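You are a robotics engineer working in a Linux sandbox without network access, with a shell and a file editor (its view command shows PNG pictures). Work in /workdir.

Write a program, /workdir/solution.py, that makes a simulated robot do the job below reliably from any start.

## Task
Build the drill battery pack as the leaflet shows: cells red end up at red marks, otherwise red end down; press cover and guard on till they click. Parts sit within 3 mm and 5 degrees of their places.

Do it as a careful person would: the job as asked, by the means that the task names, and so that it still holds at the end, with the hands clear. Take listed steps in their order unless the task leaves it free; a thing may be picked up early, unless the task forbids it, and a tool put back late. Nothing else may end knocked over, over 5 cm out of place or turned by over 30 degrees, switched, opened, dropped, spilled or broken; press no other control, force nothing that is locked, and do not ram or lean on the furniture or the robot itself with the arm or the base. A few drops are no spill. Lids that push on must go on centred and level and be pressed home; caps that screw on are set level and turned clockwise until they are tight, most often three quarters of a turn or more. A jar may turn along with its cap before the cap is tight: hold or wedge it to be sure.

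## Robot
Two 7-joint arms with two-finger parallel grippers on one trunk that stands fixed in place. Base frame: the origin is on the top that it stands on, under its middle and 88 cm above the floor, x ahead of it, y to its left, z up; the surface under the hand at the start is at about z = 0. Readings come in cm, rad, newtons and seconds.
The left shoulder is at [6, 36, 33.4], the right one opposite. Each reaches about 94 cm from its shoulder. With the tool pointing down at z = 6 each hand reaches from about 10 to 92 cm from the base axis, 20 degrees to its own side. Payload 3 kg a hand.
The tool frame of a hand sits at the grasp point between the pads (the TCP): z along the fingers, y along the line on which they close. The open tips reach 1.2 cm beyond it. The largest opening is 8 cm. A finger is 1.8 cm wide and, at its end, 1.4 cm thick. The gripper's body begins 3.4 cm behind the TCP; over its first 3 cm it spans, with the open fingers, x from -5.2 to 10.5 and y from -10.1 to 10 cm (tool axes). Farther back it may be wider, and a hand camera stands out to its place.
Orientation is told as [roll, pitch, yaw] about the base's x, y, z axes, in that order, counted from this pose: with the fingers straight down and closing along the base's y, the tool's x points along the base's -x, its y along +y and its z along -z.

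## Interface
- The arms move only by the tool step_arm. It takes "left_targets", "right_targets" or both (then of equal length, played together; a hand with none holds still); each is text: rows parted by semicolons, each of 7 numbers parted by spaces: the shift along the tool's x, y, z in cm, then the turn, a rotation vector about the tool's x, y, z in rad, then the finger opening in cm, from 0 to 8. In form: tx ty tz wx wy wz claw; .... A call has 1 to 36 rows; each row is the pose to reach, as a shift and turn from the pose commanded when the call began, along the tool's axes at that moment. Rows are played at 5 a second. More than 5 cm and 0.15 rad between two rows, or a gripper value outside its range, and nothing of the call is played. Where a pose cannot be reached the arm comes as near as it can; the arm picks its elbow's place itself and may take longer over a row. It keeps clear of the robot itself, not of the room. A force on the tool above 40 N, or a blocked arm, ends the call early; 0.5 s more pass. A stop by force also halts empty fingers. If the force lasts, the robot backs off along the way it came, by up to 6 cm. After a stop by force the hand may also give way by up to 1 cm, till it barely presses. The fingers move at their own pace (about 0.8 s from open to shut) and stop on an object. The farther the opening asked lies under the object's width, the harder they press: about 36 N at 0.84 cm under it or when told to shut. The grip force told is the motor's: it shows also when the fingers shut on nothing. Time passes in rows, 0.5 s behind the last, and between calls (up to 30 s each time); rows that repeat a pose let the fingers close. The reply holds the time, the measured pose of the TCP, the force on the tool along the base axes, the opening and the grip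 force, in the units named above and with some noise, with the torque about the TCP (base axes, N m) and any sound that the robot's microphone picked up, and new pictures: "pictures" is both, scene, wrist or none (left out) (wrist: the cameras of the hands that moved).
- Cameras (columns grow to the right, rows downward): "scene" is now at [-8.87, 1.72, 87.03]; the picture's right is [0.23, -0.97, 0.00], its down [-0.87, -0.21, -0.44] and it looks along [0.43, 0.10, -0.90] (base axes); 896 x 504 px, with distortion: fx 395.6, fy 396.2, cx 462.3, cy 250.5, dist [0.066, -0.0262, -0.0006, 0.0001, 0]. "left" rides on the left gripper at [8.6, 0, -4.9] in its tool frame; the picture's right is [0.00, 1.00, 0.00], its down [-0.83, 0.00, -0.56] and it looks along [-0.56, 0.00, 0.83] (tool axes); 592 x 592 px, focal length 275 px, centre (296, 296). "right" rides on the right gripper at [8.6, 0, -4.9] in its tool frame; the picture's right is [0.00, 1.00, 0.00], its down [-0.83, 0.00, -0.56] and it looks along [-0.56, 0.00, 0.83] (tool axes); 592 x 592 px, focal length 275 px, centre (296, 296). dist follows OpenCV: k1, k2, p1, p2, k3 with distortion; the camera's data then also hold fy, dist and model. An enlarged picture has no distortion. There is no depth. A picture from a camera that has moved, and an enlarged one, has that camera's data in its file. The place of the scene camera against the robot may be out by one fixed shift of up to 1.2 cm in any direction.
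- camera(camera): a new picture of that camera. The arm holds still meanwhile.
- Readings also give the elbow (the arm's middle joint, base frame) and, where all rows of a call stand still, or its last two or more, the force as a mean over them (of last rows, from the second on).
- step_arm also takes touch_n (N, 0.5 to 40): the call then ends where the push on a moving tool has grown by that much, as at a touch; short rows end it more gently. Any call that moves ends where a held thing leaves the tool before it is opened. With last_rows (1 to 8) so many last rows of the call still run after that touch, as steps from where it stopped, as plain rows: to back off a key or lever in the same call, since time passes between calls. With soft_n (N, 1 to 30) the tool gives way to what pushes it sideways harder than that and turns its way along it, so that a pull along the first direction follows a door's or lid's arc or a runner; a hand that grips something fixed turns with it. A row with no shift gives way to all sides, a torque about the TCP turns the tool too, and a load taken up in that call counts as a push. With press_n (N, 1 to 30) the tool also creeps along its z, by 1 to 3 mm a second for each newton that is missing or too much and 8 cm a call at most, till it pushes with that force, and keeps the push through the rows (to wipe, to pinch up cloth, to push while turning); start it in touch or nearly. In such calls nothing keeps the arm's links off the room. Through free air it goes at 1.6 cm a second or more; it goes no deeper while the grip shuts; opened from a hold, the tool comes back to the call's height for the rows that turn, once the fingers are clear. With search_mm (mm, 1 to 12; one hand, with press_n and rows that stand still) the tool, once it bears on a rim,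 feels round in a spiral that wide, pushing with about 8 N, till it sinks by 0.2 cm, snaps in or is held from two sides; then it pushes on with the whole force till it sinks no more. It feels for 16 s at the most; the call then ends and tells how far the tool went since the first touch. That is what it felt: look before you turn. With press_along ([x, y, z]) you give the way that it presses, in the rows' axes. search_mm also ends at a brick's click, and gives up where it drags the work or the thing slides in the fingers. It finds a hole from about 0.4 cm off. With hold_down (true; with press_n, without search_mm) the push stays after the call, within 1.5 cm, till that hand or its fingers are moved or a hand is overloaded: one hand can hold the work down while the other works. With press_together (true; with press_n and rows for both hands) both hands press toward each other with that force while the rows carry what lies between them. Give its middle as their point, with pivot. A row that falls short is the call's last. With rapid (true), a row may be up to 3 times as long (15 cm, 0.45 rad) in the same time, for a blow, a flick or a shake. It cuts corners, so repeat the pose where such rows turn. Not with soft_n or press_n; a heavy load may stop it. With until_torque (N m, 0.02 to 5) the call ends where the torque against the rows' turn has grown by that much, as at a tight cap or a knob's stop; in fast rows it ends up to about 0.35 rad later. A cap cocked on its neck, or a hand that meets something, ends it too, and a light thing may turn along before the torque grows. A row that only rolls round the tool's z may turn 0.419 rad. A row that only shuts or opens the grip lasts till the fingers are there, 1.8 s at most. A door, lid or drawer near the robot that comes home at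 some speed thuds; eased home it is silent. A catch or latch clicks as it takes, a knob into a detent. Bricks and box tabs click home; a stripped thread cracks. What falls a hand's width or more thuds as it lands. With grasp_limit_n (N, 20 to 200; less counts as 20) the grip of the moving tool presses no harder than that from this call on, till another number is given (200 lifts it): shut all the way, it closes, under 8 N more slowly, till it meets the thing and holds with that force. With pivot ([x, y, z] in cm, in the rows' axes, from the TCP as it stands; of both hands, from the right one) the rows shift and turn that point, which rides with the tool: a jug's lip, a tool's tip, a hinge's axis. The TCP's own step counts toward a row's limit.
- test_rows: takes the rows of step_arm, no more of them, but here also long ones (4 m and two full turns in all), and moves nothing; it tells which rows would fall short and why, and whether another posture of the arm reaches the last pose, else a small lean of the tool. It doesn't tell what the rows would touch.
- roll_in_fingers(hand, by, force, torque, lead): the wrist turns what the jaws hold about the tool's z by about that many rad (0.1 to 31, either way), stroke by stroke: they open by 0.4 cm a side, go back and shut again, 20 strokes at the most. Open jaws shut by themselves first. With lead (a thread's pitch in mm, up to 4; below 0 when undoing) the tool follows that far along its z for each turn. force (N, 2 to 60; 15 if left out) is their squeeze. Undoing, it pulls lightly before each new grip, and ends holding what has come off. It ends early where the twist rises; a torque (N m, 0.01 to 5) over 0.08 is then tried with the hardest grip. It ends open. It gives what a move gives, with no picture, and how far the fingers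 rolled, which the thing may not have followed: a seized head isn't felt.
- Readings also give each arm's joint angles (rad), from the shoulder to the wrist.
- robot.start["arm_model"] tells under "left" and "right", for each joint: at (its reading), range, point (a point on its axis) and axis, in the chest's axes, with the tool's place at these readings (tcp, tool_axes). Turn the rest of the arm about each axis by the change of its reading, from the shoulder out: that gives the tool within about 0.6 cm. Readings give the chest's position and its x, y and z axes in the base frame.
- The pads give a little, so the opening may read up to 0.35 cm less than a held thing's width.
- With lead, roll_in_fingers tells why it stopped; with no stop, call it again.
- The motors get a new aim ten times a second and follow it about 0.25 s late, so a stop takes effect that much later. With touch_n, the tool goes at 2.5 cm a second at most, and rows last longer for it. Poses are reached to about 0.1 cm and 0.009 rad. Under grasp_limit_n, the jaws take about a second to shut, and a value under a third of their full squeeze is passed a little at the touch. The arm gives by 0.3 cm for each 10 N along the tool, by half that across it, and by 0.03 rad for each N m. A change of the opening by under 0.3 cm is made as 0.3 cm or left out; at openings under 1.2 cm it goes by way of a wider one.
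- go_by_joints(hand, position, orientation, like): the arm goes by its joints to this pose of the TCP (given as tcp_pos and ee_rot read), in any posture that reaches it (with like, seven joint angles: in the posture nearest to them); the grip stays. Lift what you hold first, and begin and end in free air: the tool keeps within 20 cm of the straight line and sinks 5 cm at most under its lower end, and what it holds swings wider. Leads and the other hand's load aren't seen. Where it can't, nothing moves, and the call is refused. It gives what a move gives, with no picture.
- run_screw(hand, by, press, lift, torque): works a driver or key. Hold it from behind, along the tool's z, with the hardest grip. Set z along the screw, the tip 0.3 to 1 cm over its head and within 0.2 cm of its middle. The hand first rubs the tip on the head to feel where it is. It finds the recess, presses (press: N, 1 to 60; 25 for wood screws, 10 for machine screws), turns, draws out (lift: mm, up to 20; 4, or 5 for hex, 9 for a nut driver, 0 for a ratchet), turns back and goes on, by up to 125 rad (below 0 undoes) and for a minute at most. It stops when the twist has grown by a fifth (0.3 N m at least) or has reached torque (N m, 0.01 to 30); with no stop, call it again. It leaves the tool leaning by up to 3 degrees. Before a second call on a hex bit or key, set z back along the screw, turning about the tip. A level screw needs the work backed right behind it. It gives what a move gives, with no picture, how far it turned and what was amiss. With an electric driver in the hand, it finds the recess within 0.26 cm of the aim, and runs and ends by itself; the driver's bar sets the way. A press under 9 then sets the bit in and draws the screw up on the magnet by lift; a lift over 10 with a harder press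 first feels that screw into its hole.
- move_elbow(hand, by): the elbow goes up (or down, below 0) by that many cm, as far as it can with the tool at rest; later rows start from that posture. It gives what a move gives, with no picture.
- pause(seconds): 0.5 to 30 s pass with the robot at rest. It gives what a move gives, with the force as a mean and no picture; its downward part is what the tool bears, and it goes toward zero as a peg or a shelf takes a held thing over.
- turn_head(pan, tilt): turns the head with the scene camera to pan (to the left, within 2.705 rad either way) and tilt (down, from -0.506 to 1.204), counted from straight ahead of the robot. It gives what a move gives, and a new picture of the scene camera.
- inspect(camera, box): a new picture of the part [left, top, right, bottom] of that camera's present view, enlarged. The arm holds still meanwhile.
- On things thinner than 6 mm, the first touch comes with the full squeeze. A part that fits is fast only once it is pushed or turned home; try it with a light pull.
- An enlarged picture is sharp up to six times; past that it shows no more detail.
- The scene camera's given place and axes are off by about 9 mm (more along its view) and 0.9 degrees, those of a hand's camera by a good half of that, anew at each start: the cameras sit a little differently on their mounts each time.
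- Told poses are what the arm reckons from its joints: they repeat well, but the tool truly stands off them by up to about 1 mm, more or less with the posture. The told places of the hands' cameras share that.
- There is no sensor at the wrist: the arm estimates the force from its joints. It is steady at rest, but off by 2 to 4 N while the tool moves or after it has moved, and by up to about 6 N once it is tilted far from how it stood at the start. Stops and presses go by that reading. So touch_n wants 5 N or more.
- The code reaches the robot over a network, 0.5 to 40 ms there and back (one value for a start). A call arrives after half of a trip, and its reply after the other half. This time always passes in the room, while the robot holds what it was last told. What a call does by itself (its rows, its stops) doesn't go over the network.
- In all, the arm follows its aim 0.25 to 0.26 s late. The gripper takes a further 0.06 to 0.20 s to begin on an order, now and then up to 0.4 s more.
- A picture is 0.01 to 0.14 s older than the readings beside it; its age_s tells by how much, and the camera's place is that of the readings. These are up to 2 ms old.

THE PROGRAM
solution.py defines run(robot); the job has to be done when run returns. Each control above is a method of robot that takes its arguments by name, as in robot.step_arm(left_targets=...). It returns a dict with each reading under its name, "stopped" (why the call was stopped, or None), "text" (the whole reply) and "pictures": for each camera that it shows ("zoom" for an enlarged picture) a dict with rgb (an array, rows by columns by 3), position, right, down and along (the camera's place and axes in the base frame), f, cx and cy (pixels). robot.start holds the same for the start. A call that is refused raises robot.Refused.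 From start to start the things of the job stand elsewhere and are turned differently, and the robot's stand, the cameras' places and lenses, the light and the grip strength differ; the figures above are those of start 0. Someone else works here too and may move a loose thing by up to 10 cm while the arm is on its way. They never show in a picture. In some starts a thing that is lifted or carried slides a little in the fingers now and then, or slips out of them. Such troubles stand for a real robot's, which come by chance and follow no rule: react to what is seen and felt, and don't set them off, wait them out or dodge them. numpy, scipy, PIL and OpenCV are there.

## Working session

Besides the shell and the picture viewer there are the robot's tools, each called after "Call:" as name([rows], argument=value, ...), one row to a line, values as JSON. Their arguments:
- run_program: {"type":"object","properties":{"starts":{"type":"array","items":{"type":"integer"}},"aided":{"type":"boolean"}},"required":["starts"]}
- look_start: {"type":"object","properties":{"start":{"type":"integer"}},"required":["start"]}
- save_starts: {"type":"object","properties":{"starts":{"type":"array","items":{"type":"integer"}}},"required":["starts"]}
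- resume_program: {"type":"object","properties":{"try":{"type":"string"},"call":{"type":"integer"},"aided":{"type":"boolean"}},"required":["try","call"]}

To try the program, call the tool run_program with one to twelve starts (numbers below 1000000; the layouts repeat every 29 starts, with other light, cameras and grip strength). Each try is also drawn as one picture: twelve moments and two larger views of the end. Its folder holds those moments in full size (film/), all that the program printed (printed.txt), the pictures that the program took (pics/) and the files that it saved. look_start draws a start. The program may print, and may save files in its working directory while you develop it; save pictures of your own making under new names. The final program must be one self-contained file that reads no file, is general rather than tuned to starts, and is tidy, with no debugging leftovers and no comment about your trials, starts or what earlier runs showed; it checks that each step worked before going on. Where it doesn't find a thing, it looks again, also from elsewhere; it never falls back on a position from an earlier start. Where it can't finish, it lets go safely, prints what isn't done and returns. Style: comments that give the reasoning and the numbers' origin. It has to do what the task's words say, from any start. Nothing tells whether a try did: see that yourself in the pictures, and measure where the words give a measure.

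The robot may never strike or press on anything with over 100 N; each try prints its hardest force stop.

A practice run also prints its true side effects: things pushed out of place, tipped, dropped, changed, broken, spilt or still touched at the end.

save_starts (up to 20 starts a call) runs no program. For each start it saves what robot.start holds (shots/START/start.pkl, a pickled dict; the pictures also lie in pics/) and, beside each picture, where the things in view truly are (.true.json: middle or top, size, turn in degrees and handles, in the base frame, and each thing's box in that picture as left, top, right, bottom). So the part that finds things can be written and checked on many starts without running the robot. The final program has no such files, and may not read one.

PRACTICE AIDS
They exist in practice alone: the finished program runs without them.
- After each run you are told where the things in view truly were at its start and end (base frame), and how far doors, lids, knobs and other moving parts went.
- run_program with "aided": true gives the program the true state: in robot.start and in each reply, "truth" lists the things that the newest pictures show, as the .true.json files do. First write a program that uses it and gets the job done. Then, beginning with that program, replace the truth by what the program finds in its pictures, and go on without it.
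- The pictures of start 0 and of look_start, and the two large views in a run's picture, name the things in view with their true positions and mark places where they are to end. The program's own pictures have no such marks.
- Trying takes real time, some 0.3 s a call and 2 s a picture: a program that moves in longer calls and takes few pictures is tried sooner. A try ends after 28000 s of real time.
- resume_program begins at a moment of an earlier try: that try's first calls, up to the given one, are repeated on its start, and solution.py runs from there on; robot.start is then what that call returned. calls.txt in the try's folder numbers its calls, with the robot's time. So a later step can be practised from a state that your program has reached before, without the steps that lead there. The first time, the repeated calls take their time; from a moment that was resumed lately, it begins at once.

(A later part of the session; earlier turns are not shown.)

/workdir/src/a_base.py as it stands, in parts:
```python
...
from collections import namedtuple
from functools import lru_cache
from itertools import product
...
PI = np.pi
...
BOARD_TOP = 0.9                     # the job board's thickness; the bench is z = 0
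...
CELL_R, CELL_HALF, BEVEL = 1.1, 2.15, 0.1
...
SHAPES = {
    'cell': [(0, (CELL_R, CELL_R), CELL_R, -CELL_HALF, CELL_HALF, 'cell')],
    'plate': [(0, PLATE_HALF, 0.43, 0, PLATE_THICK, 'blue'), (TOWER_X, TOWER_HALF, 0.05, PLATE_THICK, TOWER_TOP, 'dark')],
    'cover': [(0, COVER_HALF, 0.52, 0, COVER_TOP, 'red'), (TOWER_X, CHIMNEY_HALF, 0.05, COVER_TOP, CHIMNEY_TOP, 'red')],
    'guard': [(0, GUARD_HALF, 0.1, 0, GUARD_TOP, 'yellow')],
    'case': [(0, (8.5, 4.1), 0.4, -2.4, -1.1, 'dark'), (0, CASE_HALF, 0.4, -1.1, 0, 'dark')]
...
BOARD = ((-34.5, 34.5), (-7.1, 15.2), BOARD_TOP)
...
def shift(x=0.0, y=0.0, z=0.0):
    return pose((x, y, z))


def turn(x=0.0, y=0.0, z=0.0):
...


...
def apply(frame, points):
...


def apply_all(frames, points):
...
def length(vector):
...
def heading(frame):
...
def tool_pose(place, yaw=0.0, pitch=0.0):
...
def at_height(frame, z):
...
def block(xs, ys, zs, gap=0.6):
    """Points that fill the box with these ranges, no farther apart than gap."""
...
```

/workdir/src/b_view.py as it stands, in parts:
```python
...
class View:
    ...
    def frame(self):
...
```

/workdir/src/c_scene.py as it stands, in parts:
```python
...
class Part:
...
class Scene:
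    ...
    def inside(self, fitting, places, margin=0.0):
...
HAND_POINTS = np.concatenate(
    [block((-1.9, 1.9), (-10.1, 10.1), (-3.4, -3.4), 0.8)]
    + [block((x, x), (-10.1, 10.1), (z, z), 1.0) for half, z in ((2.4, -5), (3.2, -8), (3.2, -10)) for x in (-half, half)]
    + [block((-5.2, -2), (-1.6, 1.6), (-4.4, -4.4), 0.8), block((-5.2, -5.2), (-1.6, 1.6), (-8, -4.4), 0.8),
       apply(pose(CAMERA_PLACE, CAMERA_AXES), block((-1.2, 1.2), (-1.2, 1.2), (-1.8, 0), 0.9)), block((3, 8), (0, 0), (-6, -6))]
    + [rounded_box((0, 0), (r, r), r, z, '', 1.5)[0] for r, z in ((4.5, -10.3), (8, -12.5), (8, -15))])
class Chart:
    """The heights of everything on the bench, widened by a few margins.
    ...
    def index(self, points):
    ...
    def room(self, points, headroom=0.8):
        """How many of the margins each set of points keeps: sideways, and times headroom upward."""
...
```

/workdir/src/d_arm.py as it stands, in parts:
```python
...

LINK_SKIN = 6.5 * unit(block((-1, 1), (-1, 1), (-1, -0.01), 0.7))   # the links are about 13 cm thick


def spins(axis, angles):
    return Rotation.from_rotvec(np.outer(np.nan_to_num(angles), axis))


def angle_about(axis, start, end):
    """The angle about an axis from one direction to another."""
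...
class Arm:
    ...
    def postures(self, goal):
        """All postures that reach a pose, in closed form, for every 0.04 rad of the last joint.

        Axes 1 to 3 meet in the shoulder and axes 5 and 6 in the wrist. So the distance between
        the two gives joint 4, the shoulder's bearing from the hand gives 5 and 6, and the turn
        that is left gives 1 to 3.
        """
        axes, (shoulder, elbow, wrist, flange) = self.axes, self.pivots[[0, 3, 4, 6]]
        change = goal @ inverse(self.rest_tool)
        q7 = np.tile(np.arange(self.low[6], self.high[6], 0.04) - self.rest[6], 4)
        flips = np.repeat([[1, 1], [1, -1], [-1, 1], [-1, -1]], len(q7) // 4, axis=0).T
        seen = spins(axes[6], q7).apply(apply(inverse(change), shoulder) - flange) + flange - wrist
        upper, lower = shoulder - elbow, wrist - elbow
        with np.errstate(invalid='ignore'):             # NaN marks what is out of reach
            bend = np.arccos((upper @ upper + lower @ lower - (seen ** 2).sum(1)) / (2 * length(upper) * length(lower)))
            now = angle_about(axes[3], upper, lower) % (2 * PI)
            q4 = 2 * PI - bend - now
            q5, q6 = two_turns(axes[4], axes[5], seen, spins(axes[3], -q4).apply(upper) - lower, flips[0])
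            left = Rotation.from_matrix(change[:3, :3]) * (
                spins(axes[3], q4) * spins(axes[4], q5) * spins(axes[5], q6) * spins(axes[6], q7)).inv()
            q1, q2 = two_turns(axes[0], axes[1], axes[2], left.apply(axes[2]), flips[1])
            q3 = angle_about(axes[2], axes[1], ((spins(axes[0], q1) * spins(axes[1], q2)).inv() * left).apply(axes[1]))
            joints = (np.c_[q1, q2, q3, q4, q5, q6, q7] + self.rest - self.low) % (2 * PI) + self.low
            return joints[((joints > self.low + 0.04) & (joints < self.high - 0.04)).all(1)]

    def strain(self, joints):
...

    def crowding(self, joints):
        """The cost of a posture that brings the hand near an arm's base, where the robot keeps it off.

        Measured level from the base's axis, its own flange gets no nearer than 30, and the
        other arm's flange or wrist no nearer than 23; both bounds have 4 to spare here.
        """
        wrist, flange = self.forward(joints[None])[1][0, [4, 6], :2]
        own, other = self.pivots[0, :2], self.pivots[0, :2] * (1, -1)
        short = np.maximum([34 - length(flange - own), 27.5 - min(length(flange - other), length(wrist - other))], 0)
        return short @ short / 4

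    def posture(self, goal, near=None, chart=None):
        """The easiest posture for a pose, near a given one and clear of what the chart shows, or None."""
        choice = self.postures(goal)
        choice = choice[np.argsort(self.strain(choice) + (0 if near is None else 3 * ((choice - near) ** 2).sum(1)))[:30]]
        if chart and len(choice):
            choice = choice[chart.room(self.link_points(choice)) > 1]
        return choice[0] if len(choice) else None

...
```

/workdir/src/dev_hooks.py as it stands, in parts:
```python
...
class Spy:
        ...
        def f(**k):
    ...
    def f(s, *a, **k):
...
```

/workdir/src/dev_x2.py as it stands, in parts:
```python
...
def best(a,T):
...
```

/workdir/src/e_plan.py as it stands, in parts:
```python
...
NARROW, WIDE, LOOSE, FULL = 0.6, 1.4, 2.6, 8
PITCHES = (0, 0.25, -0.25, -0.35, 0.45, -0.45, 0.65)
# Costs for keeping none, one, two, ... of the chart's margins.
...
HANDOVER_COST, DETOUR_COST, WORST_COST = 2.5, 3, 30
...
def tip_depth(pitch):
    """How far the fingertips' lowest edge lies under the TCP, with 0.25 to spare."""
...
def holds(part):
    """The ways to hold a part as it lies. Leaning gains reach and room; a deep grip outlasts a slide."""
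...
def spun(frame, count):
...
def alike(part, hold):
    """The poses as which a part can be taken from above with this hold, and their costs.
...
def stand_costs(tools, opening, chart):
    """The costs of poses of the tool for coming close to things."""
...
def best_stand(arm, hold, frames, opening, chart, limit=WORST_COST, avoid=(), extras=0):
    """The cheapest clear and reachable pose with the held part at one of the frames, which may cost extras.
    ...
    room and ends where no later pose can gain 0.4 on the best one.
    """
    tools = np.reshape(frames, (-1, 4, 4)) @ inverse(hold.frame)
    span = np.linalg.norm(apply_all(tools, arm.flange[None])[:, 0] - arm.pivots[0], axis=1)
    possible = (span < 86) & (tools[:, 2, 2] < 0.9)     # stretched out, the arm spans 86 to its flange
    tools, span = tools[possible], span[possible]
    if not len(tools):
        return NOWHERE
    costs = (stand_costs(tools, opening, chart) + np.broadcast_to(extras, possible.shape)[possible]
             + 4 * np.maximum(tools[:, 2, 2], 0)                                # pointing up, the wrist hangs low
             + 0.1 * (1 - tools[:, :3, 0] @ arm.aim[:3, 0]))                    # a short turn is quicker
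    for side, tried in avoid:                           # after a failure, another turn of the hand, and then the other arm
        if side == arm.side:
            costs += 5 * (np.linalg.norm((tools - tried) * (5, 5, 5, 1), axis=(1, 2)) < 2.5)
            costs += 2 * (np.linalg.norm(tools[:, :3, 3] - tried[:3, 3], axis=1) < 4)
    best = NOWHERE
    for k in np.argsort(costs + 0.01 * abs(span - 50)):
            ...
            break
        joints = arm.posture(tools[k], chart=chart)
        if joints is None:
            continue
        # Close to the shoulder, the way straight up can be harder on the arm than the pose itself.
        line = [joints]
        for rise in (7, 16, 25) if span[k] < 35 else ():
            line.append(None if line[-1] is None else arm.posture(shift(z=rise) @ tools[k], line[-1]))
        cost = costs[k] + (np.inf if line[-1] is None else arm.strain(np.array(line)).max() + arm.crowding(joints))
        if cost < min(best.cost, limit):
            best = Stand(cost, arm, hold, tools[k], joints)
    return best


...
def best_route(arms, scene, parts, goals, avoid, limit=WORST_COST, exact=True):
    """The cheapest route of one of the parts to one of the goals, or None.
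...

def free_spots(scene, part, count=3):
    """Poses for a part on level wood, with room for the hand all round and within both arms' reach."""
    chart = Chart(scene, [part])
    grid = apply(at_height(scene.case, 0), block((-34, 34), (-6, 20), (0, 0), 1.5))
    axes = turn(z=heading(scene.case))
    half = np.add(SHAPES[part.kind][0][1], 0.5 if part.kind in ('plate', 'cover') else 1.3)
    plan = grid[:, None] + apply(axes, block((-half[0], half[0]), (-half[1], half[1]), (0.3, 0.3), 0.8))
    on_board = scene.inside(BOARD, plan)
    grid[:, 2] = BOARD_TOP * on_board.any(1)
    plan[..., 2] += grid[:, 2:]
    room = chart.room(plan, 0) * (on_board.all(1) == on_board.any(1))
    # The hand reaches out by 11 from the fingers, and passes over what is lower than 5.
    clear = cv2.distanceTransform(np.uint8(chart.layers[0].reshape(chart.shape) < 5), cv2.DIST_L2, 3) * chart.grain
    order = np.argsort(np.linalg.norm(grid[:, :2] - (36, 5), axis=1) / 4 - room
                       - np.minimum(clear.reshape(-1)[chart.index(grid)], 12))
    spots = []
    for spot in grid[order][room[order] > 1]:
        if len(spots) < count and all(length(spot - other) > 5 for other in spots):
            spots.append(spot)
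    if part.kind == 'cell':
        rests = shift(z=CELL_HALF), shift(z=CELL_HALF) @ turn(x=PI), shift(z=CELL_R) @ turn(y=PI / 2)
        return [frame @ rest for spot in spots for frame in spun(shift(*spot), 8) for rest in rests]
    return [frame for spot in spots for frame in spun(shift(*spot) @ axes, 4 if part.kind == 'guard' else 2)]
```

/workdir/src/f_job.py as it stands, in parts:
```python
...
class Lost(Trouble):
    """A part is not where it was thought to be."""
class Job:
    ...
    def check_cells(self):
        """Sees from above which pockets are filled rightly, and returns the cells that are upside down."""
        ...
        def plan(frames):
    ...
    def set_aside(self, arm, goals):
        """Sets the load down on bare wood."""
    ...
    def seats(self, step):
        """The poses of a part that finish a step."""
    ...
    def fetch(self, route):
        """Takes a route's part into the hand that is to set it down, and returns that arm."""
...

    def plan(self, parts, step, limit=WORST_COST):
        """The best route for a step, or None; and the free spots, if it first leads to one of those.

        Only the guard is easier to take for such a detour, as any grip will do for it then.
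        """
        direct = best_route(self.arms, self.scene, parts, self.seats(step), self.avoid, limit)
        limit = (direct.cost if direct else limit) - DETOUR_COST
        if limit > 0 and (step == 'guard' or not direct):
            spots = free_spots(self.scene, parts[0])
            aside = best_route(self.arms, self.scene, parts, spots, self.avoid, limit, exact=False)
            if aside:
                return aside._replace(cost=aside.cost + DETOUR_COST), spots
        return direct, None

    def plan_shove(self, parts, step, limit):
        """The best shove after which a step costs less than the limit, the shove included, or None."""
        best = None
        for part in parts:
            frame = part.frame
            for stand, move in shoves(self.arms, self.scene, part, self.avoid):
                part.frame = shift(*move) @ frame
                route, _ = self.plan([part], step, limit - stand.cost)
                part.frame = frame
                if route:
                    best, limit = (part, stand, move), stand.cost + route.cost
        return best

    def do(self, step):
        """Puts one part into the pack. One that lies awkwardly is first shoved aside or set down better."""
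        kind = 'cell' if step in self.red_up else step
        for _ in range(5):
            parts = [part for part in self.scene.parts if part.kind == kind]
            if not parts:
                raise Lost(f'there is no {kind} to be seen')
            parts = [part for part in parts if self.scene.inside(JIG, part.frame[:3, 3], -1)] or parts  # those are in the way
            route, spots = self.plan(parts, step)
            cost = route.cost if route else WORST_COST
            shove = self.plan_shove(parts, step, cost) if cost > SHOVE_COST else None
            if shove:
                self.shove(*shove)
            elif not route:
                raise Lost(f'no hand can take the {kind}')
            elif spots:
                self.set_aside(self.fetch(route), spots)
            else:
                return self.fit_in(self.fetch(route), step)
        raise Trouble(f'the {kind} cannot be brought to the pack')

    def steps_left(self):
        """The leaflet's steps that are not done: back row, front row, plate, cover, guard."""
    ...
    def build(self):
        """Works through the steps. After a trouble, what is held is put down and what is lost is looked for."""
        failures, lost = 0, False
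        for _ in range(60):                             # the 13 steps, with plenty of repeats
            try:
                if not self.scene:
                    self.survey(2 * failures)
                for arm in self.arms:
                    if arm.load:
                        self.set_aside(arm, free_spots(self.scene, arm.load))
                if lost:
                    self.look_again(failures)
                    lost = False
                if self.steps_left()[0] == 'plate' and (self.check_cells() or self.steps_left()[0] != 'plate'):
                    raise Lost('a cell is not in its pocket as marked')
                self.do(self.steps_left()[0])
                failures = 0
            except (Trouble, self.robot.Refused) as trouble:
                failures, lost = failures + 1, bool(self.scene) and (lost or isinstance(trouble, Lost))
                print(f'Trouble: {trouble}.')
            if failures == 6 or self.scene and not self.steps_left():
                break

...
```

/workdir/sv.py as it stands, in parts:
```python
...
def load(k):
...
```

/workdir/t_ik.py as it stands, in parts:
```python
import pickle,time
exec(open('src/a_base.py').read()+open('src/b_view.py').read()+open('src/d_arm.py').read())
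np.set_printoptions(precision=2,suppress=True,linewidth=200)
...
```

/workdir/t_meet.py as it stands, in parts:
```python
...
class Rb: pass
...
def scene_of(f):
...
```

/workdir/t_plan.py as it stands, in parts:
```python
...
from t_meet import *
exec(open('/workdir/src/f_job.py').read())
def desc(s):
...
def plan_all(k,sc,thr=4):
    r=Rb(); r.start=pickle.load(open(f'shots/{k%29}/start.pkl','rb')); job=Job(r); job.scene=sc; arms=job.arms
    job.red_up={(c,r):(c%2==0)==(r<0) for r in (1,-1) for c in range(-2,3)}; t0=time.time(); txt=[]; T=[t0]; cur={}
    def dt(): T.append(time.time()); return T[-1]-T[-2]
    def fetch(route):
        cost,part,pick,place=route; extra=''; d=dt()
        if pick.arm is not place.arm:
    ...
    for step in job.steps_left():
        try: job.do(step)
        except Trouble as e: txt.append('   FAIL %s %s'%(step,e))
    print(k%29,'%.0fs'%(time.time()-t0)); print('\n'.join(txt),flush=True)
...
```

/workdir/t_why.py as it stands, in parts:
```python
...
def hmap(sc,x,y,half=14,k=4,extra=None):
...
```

```bash
cd /workdir && python - <<'E'
p='src/d_arm.py'; s=open(p).read()
a=s.index("    def crowding("); b=s.index("    def posture(self")
s=s[:a]+'''    def crowding(self, tools):
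        """The costs of poses of the tool near an arm's base, where the robot keeps the hand off.

        By test_rows, the top of a hanging hand stays 29 from the axis of its own base and the rest
        of it 10. From the other base the forearm stays 22.5 and the hand 13. Each bound costs about 4.
        """
        own, other = self.pivots[0, :2], self.pivots[0, :2] * (1, -1)
        hand, top = apply_all(tools, HAND_POINTS)[..., :2], apply_all(tools, HAND_TOP)[..., :2]
        forearm = own + np.linspace(0.7, 1, 7)[:, None] * (top - own)
        gaps = np.array([np.linalg.norm(points - base, axis=2).min(1)
                         for points, base in ((top, own), (hand, own), (forearm, other), (hand, other))]).T
        costs = np.maximum(2 - (gaps - (29, 10, 22.5, 13)) / (1.5, 0.75, 1, 1), 0) ** 2
        return costs.sum(1) * hanging(tools)

'''+s[b:]
s=s.replace("""            return joints[((joints > self.low + 0.04) & (joints < self.high - 0.04)).all(1)]
""","""            joints = joints[((joints > self.low + 0.04) & (joints < self.high - 0.04)).all(1)]
        # With the wrist twisted round beyond a hanging hand, the robot would soon meet its own body.
        return joints[abs(joints[:, 4]) < 1.6] if hanging(goal) else joints
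""")
s=s.replace("""# the links are about 13 cm thick

""","""# the links are about 13 cm thick
HAND_TOP = np.array([(0, 0, -20.7)])                # where the last axis passes the wrist, in the tool frame


def hanging(tool):
    return tool[..., 2, 2] < -0.6

""")
open(p,'w').write(s)
p='src/e_plan.py'; s=open(p).read()
s=s.replace(" + arm.crowding(joints))",")")
s=s.replace("(stand_costs(tools, opening, chart) + np.broadcast_to","(stand_costs(tools, opening, chart) + arm.crowding(tools) + np.broadcast_to")
s=s.replace("PITCHES = (0, 0.25, -0.25, -0.35, 0.45, -0.45, 0.65)","PITCHES = (0, 0.25, -0.25, -0.35, 0.45, -0.45, 0.65, 0.75)")
open(p,'w').write(s)
E
(timeout 550 python t_plan.py 32 49 42 51 52 119 136 0 2 30 34 35 36 37 > tmp/p0.txt 2>&1 & timeout 550 python t_plan.py 38 39 40 43 48 55 56 57 60 84 89 113 118 124 > tmp/p1.txt 2>&1; wait); cat tmp/p0.txt tmp/p1.txt | cut -c1-170
```

```text
3 12s
   4.7 cell (32,45) L c1.2 tilt0.45 yaw-14 -> L c2.6 tilt0.45 yaw-90 [1s]
   15.4 guard (44,14 lying) R c5.8 tilt0.45 yaw14 gap2.6 -> R c0.4 tilt0.45 yaw-90 [5s]
     aside at [ 39.1 -10.6   0.9]
20 21s
   5.0 cell (46,41 lying) L c1.5 tilt0.25 yaw1 -> L c0.5 tilt0.25 yaw-45 [5s]
     aside at [47.8 32.2  1.1]
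   FAIL guard no hand can take the guard
13 18s
   8.1 cell (37,51 lying) L c2.2 tilt0.32 yaw89 -> R c0.1 tilt0.00 yaw-90 meet 8 0.7 [6s]
     aside at [26.1 -1.8  3. ]
   19.0 cell (30,51 lying) L c12.3 tilt0.36 yaw114 gap2.6 -> R c1.0 tilt0.00 yaw-90 meet 7 0.8 [1s]
   12.0 guard (43,17) L c7.8 tilt0.65 yaw-155 -> L c0.1 tilt0.65 yaw0 [6s]
22 9s
   17.7 guard (43,9) R c9.9 tilt0.35 yaw25 gap8.0 -> R c0.3 tilt0.35 yaw0 [5s]
     aside at [33.4 -9.2  0.9]
23 10s
   6.9 cell (30,49) L c1.1 tilt0.65 yaw-15 -> R c1.6 tilt0.00 yaw-90 meet 12 1.7 [0s]
   6.0 cell (44,21) L c1.8 tilt0.65 yaw105 -> L c2.5 tilt0.65 yaw-90 [0s]
   14.0 guard (41,14) R c3.8 tilt0.45 yaw-154 gap8.0 -> R c0.0 tilt0.45 yaw0 [5s]
     aside at [33.4 -9.2  0.9]
3 9s
   4.4 cell (32,45) R c1.6 tilt0.45 yaw-90 -> R c2.0 tilt0.45 yaw90 [0s]
   14.6 guard (44,14 lying) R c5.8 tilt0.45 yaw14 gap2.6 -> R c0.6 tilt0.45 yaw-0 [4s]
     aside at [37.6 -6.2  0.9]
20 10s
   4.0 cell (32,45) L c0.6 tilt0.45 yaw-0 -> L c2.6 tilt0.45 yaw0 [1s]
   10.9 cell (46,41 lying) L c4.7 tilt0.00 yaw158 gap2.6 -> R c0.7 tilt0.00 yaw-90 meet 5 0.7 [1s]
   15.7 guard (44,15 lying) R c6.9 tilt0.45 yaw-16 gap2.6 -> R c0.6 tilt0.45 yaw0 [4s]
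     aside at [37.7 -6.2  0.9]
0 13s
   8.4 cell (43,17) R c1.3 tilt0.65 yaw133 -> L c2.8 tilt0.00 yaw-90 meet 5 1.7 [1s]
   15.9 cell (32,51 lying) L c7.3 tilt0.25 yaw87 gap8.0 -> R c1.9 tilt0.00 yaw-90 meet 9 0.7 [1s]
   9.7 guard (42,5) R c3.3 tilt0.25 yaw34 gap2.6 -> R c0.2 tilt0.25 yaw0 [6s]
     aside at [37.7 -6.2  0.9]
2 13s
   8.2 cell (47,46 lying) L c1.9 tilt0.25 yaw23 gap2.6 -> R c0.7 tilt0.00 yaw-90 meet 8 1.2 [1s]
   7.2 cell (29,45) L c1.4 tilt0.65 yaw-32 -> R c1.6 tilt0.00 yaw-90 meet 19 1.7 [1s]
   13.7 cell (46,15 lying) L c4.1 tilt0.40 yaw-2 gap8.0 -> R c1.0 tilt0.00 yaw-90 meet 10 1.0 [1s]
   6.4 guard (24,41) L c3.4 tilt0.75 yaw18 -> L c0.7 tilt0.75 yaw-0 [4s]
1 8s
   6.3 guard (21,29) R c4.7 tilt0.45 yaw-178 -> R c0.7 tilt0.45 yaw-180 [4s]
5 8s
   6.6 cell (28,44) L c2.4 tilt0.65 yaw-30 -> L c2.5 tilt0.65 yaw-90 [0s]
   7.6 guard (44,44 lying) L c1.3 tilt0.25 yaw13 gap2.6 -> L c0.1 tilt0.25 yaw0 [3s]
     aside at [27.6 -9.2  0.9]
6 10s
   6.2 cell (29,46) L c1.9 tilt0.65 yaw-28 -> L c2.6 tilt0.65 yaw-90 [0s]
   6.4 guard (43,21) R c4.0 tilt0.65 yaw177 -> R c0.7 tilt0.65 yaw0 [4s]
7 7s
   4.6 guard (24,17) R c3.6 tilt0.25 yaw92 -> R c0.7 tilt0.25 yaw180 [3s]
8 6s
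   11.6 cell (47,37 lying) L c4.6 tilt0.00 yaw-157 gap2.6 -> R c1.5 tilt0.00 yaw90 meet 8 1.0 [1s]
   12.4 cell (29,47 lying) R c7.0 tilt0.37 yaw89 -> L c0.9 tilt0.00 yaw-90 meet 10 1.3 [1s]
9 9s
   4.5 plate (21,-11) R c3.5 tilt0.40 yaw55 -> R c0.2 tilt0.45 yaw90 [1s]
   4.7 guard (43,39 lying) L c0.9 tilt0.11 yaw-1 -> L c0.3 tilt0.35 yaw0 [1s]
     aside at [32.  -9.2  0.9]
10 11s
   5.6 cell (46,13 lying) R c1.9 tilt0.36 yaw1 -> R c0.4 tilt0.36 yaw135 [6s]
     aside at [24.7 22.2  2. ]
   16.6 cell (25,22 lying) R c9.5 tilt0.00 yaw-68 gap2.6 -> L c1.5 tilt0.00 yaw-90 meet 7 1.0 [1s]
   6.9 cell (31,41 lying) R c1.8 tilt0.32 yaw90 -> L c1.8 tilt0.00 yaw-90 meet 7 1.3 [0s]
11 8s
   9.2 cell (35,47 lying) L c4.3 tilt0.33 yaw86 -> R c1.0 tilt0.00 yaw-90 meet 7 1.3 [1s]
   4.6 guard (36,1) L c3.6 tilt0.25 yaw-8 -> L c0.8 tilt0.25 yaw-90 [3s]
14 48s
   4.2 cell (35,49) L c1.2 tilt0.25 yaw-14 -> L c2.8 tilt0.25 yaw-90 [0s]
   6.9 cell (29,49) L c1.1 tilt0.65 yaw-45 -> R c1.6 tilt0.00 yaw-90 meet 5 1.7 [0s]
   8.9 cell (46,42 lying) L c0.5 tilt0.00 yaw-1 gap8.0 -> R c1.9 tilt0.00 yaw-90 meet 5 0.7 [0s]
   SHOVE guard [20.6 29.8  0.9] by [-3.5  -6.06  0.  ] R c0.7 tilt0.35 yaw150 gap0.0 tcp (array([24.5, 36.5,  2.5]), array([-0.5 , -0.87,  0.  ])) [39s]
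   15.4 guard (17,24 lying) R c8.0 tilt0.45 yaw111 gap2.6 -> R c0.6 tilt0.45 yaw-0 [4s]
     aside at [37.7 -6.2  0.9]
19 10s
   8.9 cell (37,52 lying) L c2.7 tilt0.37 yaw91 -> R c1.0 tilt0.00 yaw-90 meet 8 0.8 [0s]
   11.0 guard (22,37) L c8.1 tilt0.75 yaw33 -> L c0.7 tilt0.75 yaw0 [6s]
26 48s
   6.7 cell (32,45) L c1.0 tilt0.65 yaw-61 -> R c1.6 tilt0.00 yaw-90 meet 10 1.7 [1s]
   16.9 cell (45,15 lying) L c7.0 tilt0.40 yaw3 gap8.0 -> R c1.9 tilt0.00 yaw-90 meet 10 1.0 [1s]
   SHOVE guard [23.5 26.4  0.9] by [-3.5 -0.   0. ] R c0.7 tilt0.35 yaw-90 gap0.0 tcp (array([31.1, 26.8,  3.3]), array([1., 0., 0.])) [34s]
   12.7 guard (20,26) R c4.3 tilt0.45 yaw163 gap8.0 -> R c0.6 tilt0.45 yaw-90 [7s]
     aside at [ 39.1 -10.6   0.9]
27 11s
   4.6 cell (32,45) L c1.3 tilt0.45 yaw-31 -> L c2.5 tilt0.45 yaw-90 [1s]
   16.4 guard (19,28 lying) R c8.0 tilt0.45 yaw170 gap8.0 -> R c0.6 tilt0.45 yaw0 [5s]
     aside at [37.7 -6.3  0.9]
28 62s
   4.4 cell (32,45) L c3.1 tilt0.25 yaw-14 -> L c1.0 tilt0.25 yaw-90 [1s]
   SHOVE guard [20.5 31.2  0.8] by [-3.5  -6.06  0.  ] R c1.0 tilt0.35 yaw150 gap0.0 tcp (array([24.5, 37.9,  2.8]), array([-0.5 , -0.87,  0.  ])) [52s]
   18.1 guard (17,25 lying) R c9.7 tilt0.45 yaw102 gap8.0 -> R c0.6 tilt0.45 yaw0 [4s]
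     aside at [37.8 -6.2  0.9]
2 10s
   9.7 cell (47,46 lying) L c2.6 tilt0.15 yaw23 gap2.6 -> R c1.6 tilt0.00 yaw-90 meet 5 0.8 [1s]
   13.6 cell (46,15 lying) L c4.0 tilt0.40 yaw-1 gap8.0 -> R c1.0 tilt0.00 yaw-90 meet 8 0.9 [1s]
   6.4 guard (24,41) L c3.4 tilt0.75 yaw18 -> L c0.7 tilt0.75 yaw0 [3s]
26 39s
   16.0 cell (45,15 lying) L c7.0 tilt0.40 yaw3 gap8.0 -> R c1.0 tilt0.00 yaw-90 meet 8 1.4 [1s]
   SHOVE guard [23.5 26.4  1. ] by [-3.5 -0.   0. ] R c0.7 tilt0.35 yaw-90 gap0.0 tcp (array([31.1, 26. ,  3.4]), array([1., 0., 0.])) [29s]
   12.6 guard (20,26) R c4.4 tilt0.45 yaw163 gap8.0 -> R c0.5 tilt0.45 yaw-180 [5s]
     aside at [27.6 -9.2  0.9]
2 12s
   7.6 cell (29,45) L c2.2 tilt0.45 yaw14 -> L c4.6 tilt0.45 yaw-90 [1s]
   8.7 cell (47,46 lying) L c2.1 tilt0.25 yaw23 gap2.6 -> L c0.5 tilt0.25 yaw-45 [5s]
     aside at [47.8 32.3  1.1]
   14.5 cell (46,15 lying) L c4.0 tilt0.40 yaw-1 gap8.0 -> R c1.9 tilt0.00 yaw-90 meet 8 1.4 [1s]
   6.0 guard (24,41) L c3.0 tilt0.75 yaw18 -> L c0.7 tilt0.75 yaw0 [3s]
26 37s
   16.0 cell (45,15 lying) L c7.0 tilt0.40 yaw3 gap8.0 -> R c1.0 tilt0.00 yaw-90 meet 10 1.0 [1s]
   SHOVE guard [23.5 26.4  1. ] by [-3.5  0.   0. ] R c0.7 tilt0.35 yaw-90 gap0.0 tcp (array([31.2, 26. ,  3.3]), array([ 1., -0.,  0.])) [28s]
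   12.4 guard (20,26) R c5.8 tilt0.35 yaw169 gap2.6 -> R c0.1 tilt0.35 yaw180 [5s]
     aside at [33.4 -9.2  0.9]
2 9s
   8.2 cell (47,46 lying) L c1.9 tilt0.25 yaw24 gap2.6 -> R c0.7 tilt0.00 yaw-90 meet 8 1.2 [1s]
   13.7 cell (46,15 lying) L c4.1 tilt0.40 yaw-2 gap8.0 -> R c1.0 tilt0.00 yaw-90 meet 8 1.3 [1s]
   6.0 guard (24,41) L c3.1 tilt0.75 yaw18 -> L c0.7 tilt0.75 yaw0 [4s]
8 5s
   15.8 cell (47,37 lying) L c7.6 tilt0.00 yaw-157 gap2.6 -> R c1.5 tilt0.00 yaw90 meet 8 1.0 [1s]
   12.5 cell (29,47 lying) R c7.0 tilt0.37 yaw89 -> L c0.9 tilt0.00 yaw-90 meet 9 1.3 [1s]
   4.3 guard (28,-3 lying) L c1.0 tilt0.50 yaw-89 -> L c0.0 tilt0.25 yaw0 [1s]
     aside at [ 27.6 -14.1   0.9]
```

```bash
cd /workdir && python - <<'E'
p='src/e_plan.py'; s=open(p).read()
s=s.replace("def free_spots(scene, part, count=3):","def free_spots(scene, part, lying=False):")
s=s.replace("if len(spots) < count and","if len(spots) < 3 and")
s=s.replace("""        rests = shift(z=CELL_HALF), shift(z=CELL_HALF) @ turn(x=PI), shift(z=CELL_R) @ turn(y=PI / 2)
""","""        rests = [shift(z=CELL_HALF), shift(z=CELL_HALF) @ turn(x=PI)] + [shift(z=CELL_R) @ turn(y=PI / 2)] * lying
""")
open(p,'w').write(s)
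p='src/f_job.py'; s=open(p).read()
s=s.replace("free_spots(self.scene, arm.load))","free_spots(self.scene, arm.load, lying=True))")
open(p,'w').write(s)
E
cat > t_stage.py <<'E'
from t_plan import *
for k in map(int,sys.argv[1:]):
    sc=scene_of(f'tmp/st/start{k}/state.pkl')
    r=Rb(); r.start=pickle.load(open(f'shots/{k%29}/start.pkl','rb')); job=Job(r); job.scene=sc
    job.red_up={(c,r):(c%2==0)==(r<0) for r in (1,-1) for c in range(-2,3)}
    g=[p for p in sc.parts if p.kind=='guard'][0]; out=[]
    def ev():
        ch=Chart(sc); best=(30,None)
        for h in sorted(holds(g),key=lambda h:h.cost):
            if h.cost+.4>best[0]: break
            fr,ex=alike(g,h)
            for a in job.arms:
                s=best_stand(a,h,fr,h.opening,ch,best[0]-h.cost,(),ex)
                if s.arm: best=(s.cost+h.cost,s)
        out.append('%.1f %s'%(best[0],desc(best[1]) if best[1] else '-'))
    ev()
    for step in job.steps_left()[:-1]:
        kind='cell' if step in job.red_up else step
        sc.parts.remove([p for p in sc.parts if p.kind==kind][0]); sc.packed[step]=Part(kind,job.seats(step)[0])
        if step in ((2,-1),'cover'): ev()
    print(k%29,g.frame[:3,3].round(1),'%.0f'%np.degrees(heading(g.frame)),' | '.join(out),flush=True)
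E
(timeout 550 python t_stage.py 32 49 42 51 52 119 136 0 2 30 35 > tmp/p0.txt 2>&1 & timeout 550 python t_stage.py 43 48 55 56 57 84 36 34 > tmp/p1.txt 2>&1; wait); cat tmp/p0.txt tmp/p1.txt | cut -c1-190
```

```text
3 [44.3 13.8  0.6] 115 12.0 R c5.8 tilt0.45 yaw14 gap2.6 | 12.0 R c5.8 tilt0.45 yaw14 gap2.6 | 12.0 R c5.8 tilt0.45 yaw14 gap2.6
20 [44.2 14.9  0.7] 147 13.1 R c6.9 tilt0.45 yaw-16 gap8.0 | 13.1 R c6.9 tilt0.45 yaw-16 gap8.0 | 30.0 -
13 [42.9 17.2  0.9] 115 8.1 R c4.4 tilt0.75 yaw-155 | 4.7 R c2.5 tilt0.75 yaw-155 | 9.7 R c5.8 tilt0.45 yaw-42 gap2.6
22 [42.7  8.7  0.9] 60 9.3 R c3.4 tilt0.35 yaw-13 gap8.0 | 9.0 R c3.7 tilt0.75 yaw155 gap2.6 | 14.4 R c9.9 tilt0.35 yaw25 gap8.0
23 [41.2 13.9  0.9] 110 1.9 R c1.6 tilt0.25 yaw20 | 7.3 R c2.4 tilt0.45 yaw-148 gap8.0 | 11.0 R c3.8 tilt0.45 yaw-154 gap8.0
3 [44.3 13.8  0.6] 115 11.0 R c5.8 tilt0.45 yaw14 gap2.6 | 11.0 R c5.8 tilt0.45 yaw14 gap2.6 | 11.0 R c5.8 tilt0.45 yaw14 gap2.6
20 [44.2 14.9  0.6] 147 11.3 R c5.1 tilt0.45 yaw-10 gap2.6 | 11.3 R c5.1 tilt0.45 yaw-10 gap2.6 | 12.1 R c6.9 tilt0.45 yaw-16 gap2.6
0 [41.7  4.6  1. ] 141 6.2 R c3.9 tilt0.75 yaw141 | 6.2 R c3.9 tilt0.75 yaw141 | 6.6 R c3.3 tilt0.25 yaw34 gap2.6
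2 [23.9 41.4  0.9] 108 18.7 L c17.9 tilt0.45 yaw-162 | 5.6 L c3.4 tilt0.75 yaw18 | 5.6 L c3.4 tilt0.75 yaw18
1 [20.7 28.6  0.9] 92 10.8 L c7.1 tilt0.75 yaw2 | 5.6 R c4.8 tilt0.45 yaw-178 | 5.6 R c4.8 tilt0.45 yaw-178
6 [42.9 20.7  0.9] 87 5.3 R c3.7 tilt0.25 yaw-3 | 1.9 R c1.7 tilt0.25 yaw-3 | 5.7 R c4.0 tilt0.65 yaw177
14 [20.6 29.8  0.9] 32 20.9 R c12.8 tilt0.65 yaw-64 gap8.0 | 13.9 R c7.7 tilt0.75 yaw-64 gap8.0 | 16.7 R c10.4 tilt0.45 yaw145 gap8.0
19 [22.2 37.1  0.9] 123 12.3 L c8.7 tilt0.75 yaw33 | 10.2 L c8.0 tilt0.75 yaw33 | 10.2 L c8.0 tilt0.75 yaw33
26 [23.5 26.4  0.9] 68 6.1 R c1.8 tilt0.25 yaw158 gap8.0 | 6.1 R c1.8 tilt0.25 yaw158 gap8.0 | 24.5 R c17.3 tilt0.45 yaw68 gap8.0
27 [19.5 28.2  0.5] 86 14.0 R c10.2 tilt0.45 yaw170 gap2.6 | 10.5 R c5.7 tilt0.45 yaw176 gap8.0 | 12.8 R c8.0 tilt0.45 yaw170 gap8.0
28 [20.5 31.2  0.8] 29 16.9 R c12.1 tilt0.45 yaw131 gap8.0 | 16.9 R c12.1 tilt0.45 yaw131 gap8.0 | 16.9 R c12.1 tilt0.45 yaw131 gap8.0
26 [23.5 26.4  1. ] 67 5.8 R c1.6 tilt0.25 yaw152 gap8.0 | 6.0 R c2.8 tilt0.25 yaw146 gap2.6 | 24.5 R c17.3 tilt0.45 yaw67 gap8.0
7 [24.2 16.9  0.9] 2 1.6 R c1.6 tilt0.00 yaw2 | 0.8 R c0.8 tilt0.00 yaw-88 | 3.9 R c3.6 tilt0.25 yaw92
5 [44.4 44.4  0.7] 103 4.6 L c3.8 tilt0.17 yaw14 | 4.5 L c1.2 tilt0.25 yaw13 gap2.6 | 4.5 L c1.2 tilt0.25 yaw13 gap2.6
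```

```bash
cd /workdir && python - <<'E'
p='src/f_job.py'; s=open(p).read()
s=s.replace("def plan(self, parts, step, limit=WORST_COST):","def plan(self, scene, parts, step, limit=WORST_COST):")
s=s.replace("direct = best_route(self.arms, self.scene, parts,","direct = best_route(self.arms, scene, parts,")
s=s.replace("""            spots = free_spots(self.scene, parts[0])
            aside = best_route(self.arms, self.scene, parts,""","""            spots = free_spots(scene, parts[0])
            aside = best_route(self.arms, scene, parts,""")
s=s.replace("self.plan([part], step,","self.plan(self.scene, [part], step,").replace("self.plan(parts, step)","self.plan(self.scene, parts, step)")
s=s.replace('''    def do(self, step):''','''    def free_guard(self):
        """Moves the guard to an open spot beforehand, if the covered pack would stand in the hand's way."""
        later = copy(self.scene)
        later.parts = [part for part in later.parts if part.kind == 'guard']
        later.packed = {**later.packed, 'cover': Part('cover', self.seats('cover')[0])}
        if later.parts:
            route, _ = self.plan(later, later.parts, 'guard')
            limit = (route.cost if route else WORST_COST) - DETOUR_COST - 1     # it has to gain something
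            spots = free_spots(self.scene, later.parts[0])
            route = best_route(self.arms, self.scene, later.parts, spots, self.avoid, limit, exact=False)
            if route:
                self.set_aside(self.fetch(route), spots)

    def do(self, step):''')
s=s.replace("""                if self.steps_left()[0] == 'plate' and (self.check_cells() or self.steps_left()[0] != 'plate'):
                    raise Lost('a cell is not in its pocket as marked')
""","""                if self.steps_left()[0] == 'plate':
                    if self.check_cells() or self.steps_left()[0] != 'plate':
                        raise Lost('a cell is not in its pocket as marked')
                    if failures < 4:
                        self.free_guard()
""")
s=s.replace("failures == 6","failures == 8")
open(p,'w').write(s)
p='src/a_base.py'; s=open(p).read()
s=s.replace("from functools","from copy import copy\nfrom functools")
open(p,'w').write(s)
p='t_plan.py'; s=open(p).read()
s=s.replace("        try: job.do(step)\n","        if step=='plate': job.free_guard(); txt.append('   -- %.0fs'%dt())\n        try: job.do(step)\n")
open(p,'w').write(s)
E
(timeout 560 python t_plan.py 32 49 42 51 52 136 0 35 36 > tmp/p0.txt 2>&1 & timeout 560 python t_plan.py 43 48 55 56 57 30 34 > tmp/p1.txt 2>&1; wait); cat tmp/p0.txt tmp/p1.txt | grep -v cell | cut -c1-170
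```

```text
3 15s
   -- 5s
   15.4 guard (44,14 lying) R c5.8 tilt0.45 yaw14 gap2.6 -> R c0.4 tilt0.45 yaw-90 [4s]
     aside at [ 39.1 -10.6   0.9]
20 19s
     aside at [26.2 -1.8  3. ]
   -- 5s
   FAIL guard no hand can take the guard
13 18s
     aside at [26.1 -1.8  3. ]
   -- 5s
   12.0 guard (43,17) L c7.8 tilt0.65 yaw-155 -> L c0.1 tilt0.65 yaw0 [4s]
22 14s
   12.9 guard (43,9) R c5.4 tilt0.25 yaw-13 gap8.0 -> R c3.3 tilt0.25 yaw-180 [6s]
     aside at [24.7 30.7  0.9]
   -- 0s
   9.6 guard (25,31) R c1.8 tilt0.35 yaw-180 gap8.0 -> R c0.3 tilt0.35 yaw0 [4s]
     aside at [33.4 -9.2  0.9]
23 12s
   7.7 guard (41,14) R c2.3 tilt0.45 yaw-148 gap8.0 -> R c0.6 tilt0.45 yaw0 [8s]
     aside at [ 27.6 -18.1   0.9]
   -- 0s
20 13s
   -- 5s
   15.7 guard (44,15 lying) R c6.9 tilt0.45 yaw-16 gap2.6 -> R c0.6 tilt0.45 yaw0 [3s]
     aside at [37.7 -6.2  0.9]
0 15s
   -- 6s
   9.7 guard (42,5) R c3.3 tilt0.25 yaw34 gap2.6 -> R c0.2 tilt0.25 yaw0 [4s]
     aside at [37.7 -6.2  0.9]
6 10s
   -- 3s
   6.4 guard (43,21) R c4.0 tilt0.65 yaw177 -> R c0.7 tilt0.65 yaw0 [3s]
7 7s
   -- 2s
   4.6 guard (24,17) R c3.6 tilt0.25 yaw92 -> R c0.7 tilt0.25 yaw180 [2s]
14 47s
   -- 7s
   SHOVE guard [20.6 29.8  0.9] by [-3.5  -6.06  0.  ] R c0.7 tilt0.35 yaw150 gap0.0 tcp (array([24.5, 36.5,  2.5]), array([-0.5 , -0.87,  0.  ])) [32s]
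   15.4 guard (17,24 lying) R c8.0 tilt0.45 yaw111 gap2.6 -> R c0.6 tilt0.45 yaw-0 [3s]
     aside at [37.7 -6.2  0.9]
19 16s
   -- 7s
   11.0 guard (22,37) L c8.1 tilt0.75 yaw33 -> L c0.7 tilt0.75 yaw0 [5s]
26 15s
   12.8 guard (23,26) R c7.5 tilt0.45 yaw-34 gap2.6 -> R c1.4 tilt0.45 yaw-180 [6s]
     aside at [39.1  5.6  0.9]
   -- 0s
   11.0 guard (39,6) R c3.5 tilt0.25 yaw17 gap8.0 -> R c0.2 tilt0.25 yaw-90 [4s]
     aside at [36.2 -6.2  0.9]
27 13s
   -- 6s
   16.4 guard (19,28 lying) R c8.0 tilt0.45 yaw170 gap8.0 -> R c0.6 tilt0.45 yaw0 [3s]
     aside at [37.7 -6.3  0.9]
28 48s
   -- 6s
   SHOVE guard [20.5 31.2  0.8] by [-3.5  -6.06  0.  ] R c1.0 tilt0.35 yaw150 gap0.0 tcp (array([24.5, 37.9,  2.8]), array([-0.5 , -0.87,  0.  ])) [36s]
   18.1 guard (17,25 lying) R c9.7 tilt0.45 yaw102 gap8.0 -> R c0.6 tilt0.45 yaw0 [3s]
     aside at [37.8 -6.2  0.9]
1 7s
   -- 3s
   6.3 guard (21,29) R c4.7 tilt0.45 yaw-178 -> R c0.7 tilt0.45 yaw-180 [2s]
5 6s
   -- 3s
   7.6 guard (44,44 lying) L c1.3 tilt0.25 yaw13 gap2.6 -> L c0.1 tilt0.25 yaw0 [1s]
     aside at [27.6 -9.2  0.9]
```

```bash
cd /workdir && python - <<'E'
p='src/e_plan.py'; s=open(p).read()
a=s.index("def free_spots(")
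s=s[:a]+'''def free_spots(arms, scene, part, lying=False):
    """Poses for a part on level wood, where a hand can take it again, turned this way or that."""
    chart = Chart(scene, [part])
    grid = apply(at_height(scene.case, 0), block((-40, 44), (-6, 22), (0, 0), 1.5))
    axes = turn(z=heading(scene.case))
    half = np.add(SHAPES[part.kind][0][1], 0.5 if part.kind in ('plate', 'cover') else 1.3)
    plan = grid[:, None] + apply(axes, block((-half[0], half[0]), (-half[1], half[1]), (0.3, 0.3), 0.8))
    on_board = scene.inside(BOARD, plan)
    grid[:, 2] = BOARD_TOP * on_board.any(1)
    plan[..., 2] += grid[:, 2:]
    grid = grid[(chart.room(plan, 0) > 1) & (on_board.all(1) == on_board.any(1))]
    costs = np.linalg.norm(grid[:, :2] - (36, 5), axis=1) / 15      # the middle of both arms' reach
    for frame in spun(axes, 4):
        tools = np.array([shift(*spot) for spot in grid]) @ frame @ tool_pose((0, 0, tip_depth(0)))
        costs += np.minimum(stand_costs(tools, 5, chart) + np.min([arm.crowding(tools) for arm in arms], 0), 3)
    spots = []
    for spot in grid[np.argsort(costs)]:
        if len(spots) < 4 and all(length(spot - other) > 5 for other in spots):
            spots.append(spot)
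    if part.kind == 'cell':
        rests = [shift(z=CELL_HALF), shift(z=CELL_HALF) @ turn(x=PI)] + [shift(z=CELL_R) @ turn(y=PI / 2)] * lying
        return [frame @ rest for spot in spots for frame in spun(shift(*spot), 8) for rest in rests]
    return [frame for spot in spots for frame in spun(shift(*spot) @ axes, 4 if part.kind == 'guard' else 2)]
'''
open(p,'w').write(s)
p='src/f_job.py'; s=open(p).read()
s=s.replace("free_spots(scene, parts[0])","free_spots(self.arms, scene, parts[0])").replace("free_spots(self.scene, arm.load","free_spots(self.arms, self.scene, arm.load")
a=s.index("        later = copy(self.scene)"); b=s.index("    def do(self")
s=s[:a]+'''        guards = [part for part in self.scene.parts if part.kind == 'guard']
        if guards:
            later = copy(self.scene)
            later.packed = {**later.packed, 'cover': Part('cover', self.seats('cover')[0])}
            spots = free_spots(self.arms, later, guards[0])
            later.parts = guards
            route, _ = self.plan(later, guards, 'guard')
            limit = (route.cost if route else WORST_COST) - DETOUR_COST - 1     # it has to gain something
            route = best_route(self.arms, self.scene, guards, spots, self.avoid, limit, exact=False)
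            if route:
                self.set_aside(self.fetch(route), spots)

'''+s[b:]
open(p,'w').write(s)
E
cat > t_spots.py <<'E'
from t_plan import *
from t_why import hmap
for k in map(int,sys.argv[1:]):
    sc=scene_of(f'tmp/st/start{k}/state.pkl')
    r=Rb(); r.start=pickle.load(open(f'shots/{k%29}/start.pkl','rb')); job=Job(r); job.scene=sc
    job.red_up={(c,r):(c%2==0)==(r<0) for r in (1,-1) for c in range(-2,3)}
    g=[p for p in sc.parts if p.kind=='guard'][0]
    t0=time.time(); print(k%29,'cell',[f[:3,3].round(1).tolist() for f in free_spots(job.arms,sc,sc.parts[-1])[::16]],time.time()-t0)
    sc.parts=[p for p in sc.parts if p.kind!='cell']; sc.packed['cover']=Part('cover',job.seats('cover')[0])
    sp=free_spots(job.arms,sc,g); print('  guard',[f[:3,3].round(1).tolist() for f in sp[::4]])
    del sc.packed['cover']; ch=Chart(sc)
    for h in holds(g)[:96:12]:
        print('   ',' '.join('%.1f'%best_stand(a,h,sp,3.7,ch).cost for a in job.arms),end=' |')
    print()
cv2.imwrite('tmp/a.png',hmap(sc,34,10,56,1)[:,:,::-1])
E
python t_spots.py 51 55 43 49
```

```text
22 cell [[29.2, -25.0, 2.2], [26.3, -17.5, 3.0], [39.5, 15.5, 3.0], [46.9, 33.5, 2.2]] 0.3293321132659912
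  guard [[46.9, 33.5, 0.0], [29.2, -25.0, 0.0], [26.3, -17.5, 0.9], [46.9, 39.5, 0.0]]
    19.0 0.3 |    1.7 0.3 |    1.8 0.1 |    1.7 0.5 |    0.5 0.6 |    5.0 3.3 |    3.4 inf |    8.1 6.9 |
26 cell [[36.5, 11.0, 3.0], [33.6, -1.0, 3.0], [26.2, -19.0, 3.0], [36.5, 3.5, 3.0]] 0.1196744441986084
  guard [[36.5, 0.5, 0.9], [46.8, 33.5, 0.0], [24.7, -16.0, 0.9], [46.8, 39.5, 0.0]]
    0.7 0.3 |    0.6 0.3 |    1.3 0.3 |    1.3 1.4 |    0.5 1.4 |    1.2 1.4 |    3.1 5.1 |    6.1 6.4 |
14 cell [[36.5, 11.0, 3.0], [29.2, -25.0, 2.2], [29.2, -5.5, 3.0], [29.2, -17.5, 3.0]] 0.11427569389343262
  guard [[48.3, 33.5, 0.0], [29.2, -25.0, 0.0], [29.2, -7.0, 0.9], [46.9, 39.5, 0.0]]
    1.1 0.3 |    0.8 0.3 |    0.3 0.2 |    1.3 0.7 |    1.0 0.8 |    5.2 1.0 |    1.6 1.7 |    3.6 3.9 |
20 cell [[36.6, 11.0, 3.0], [46.9, 33.5, 2.2], [29.3, -25.0, 2.2], [29.3, -19.0, 3.0]] 0.10689783096313477
  guard [[46.9, 33.5, 0.0], [29.3, -25.0, 0.0], [46.9, 39.5, 0.0], [36.6, 5.0, 0.9]]
    inf 0.3 |    1.7 0.3 |    1.8 0.3 |    1.7 0.5 |    0.5 0.6 |    8.1 6.3 |    3.4 inf |    inf inf |
```

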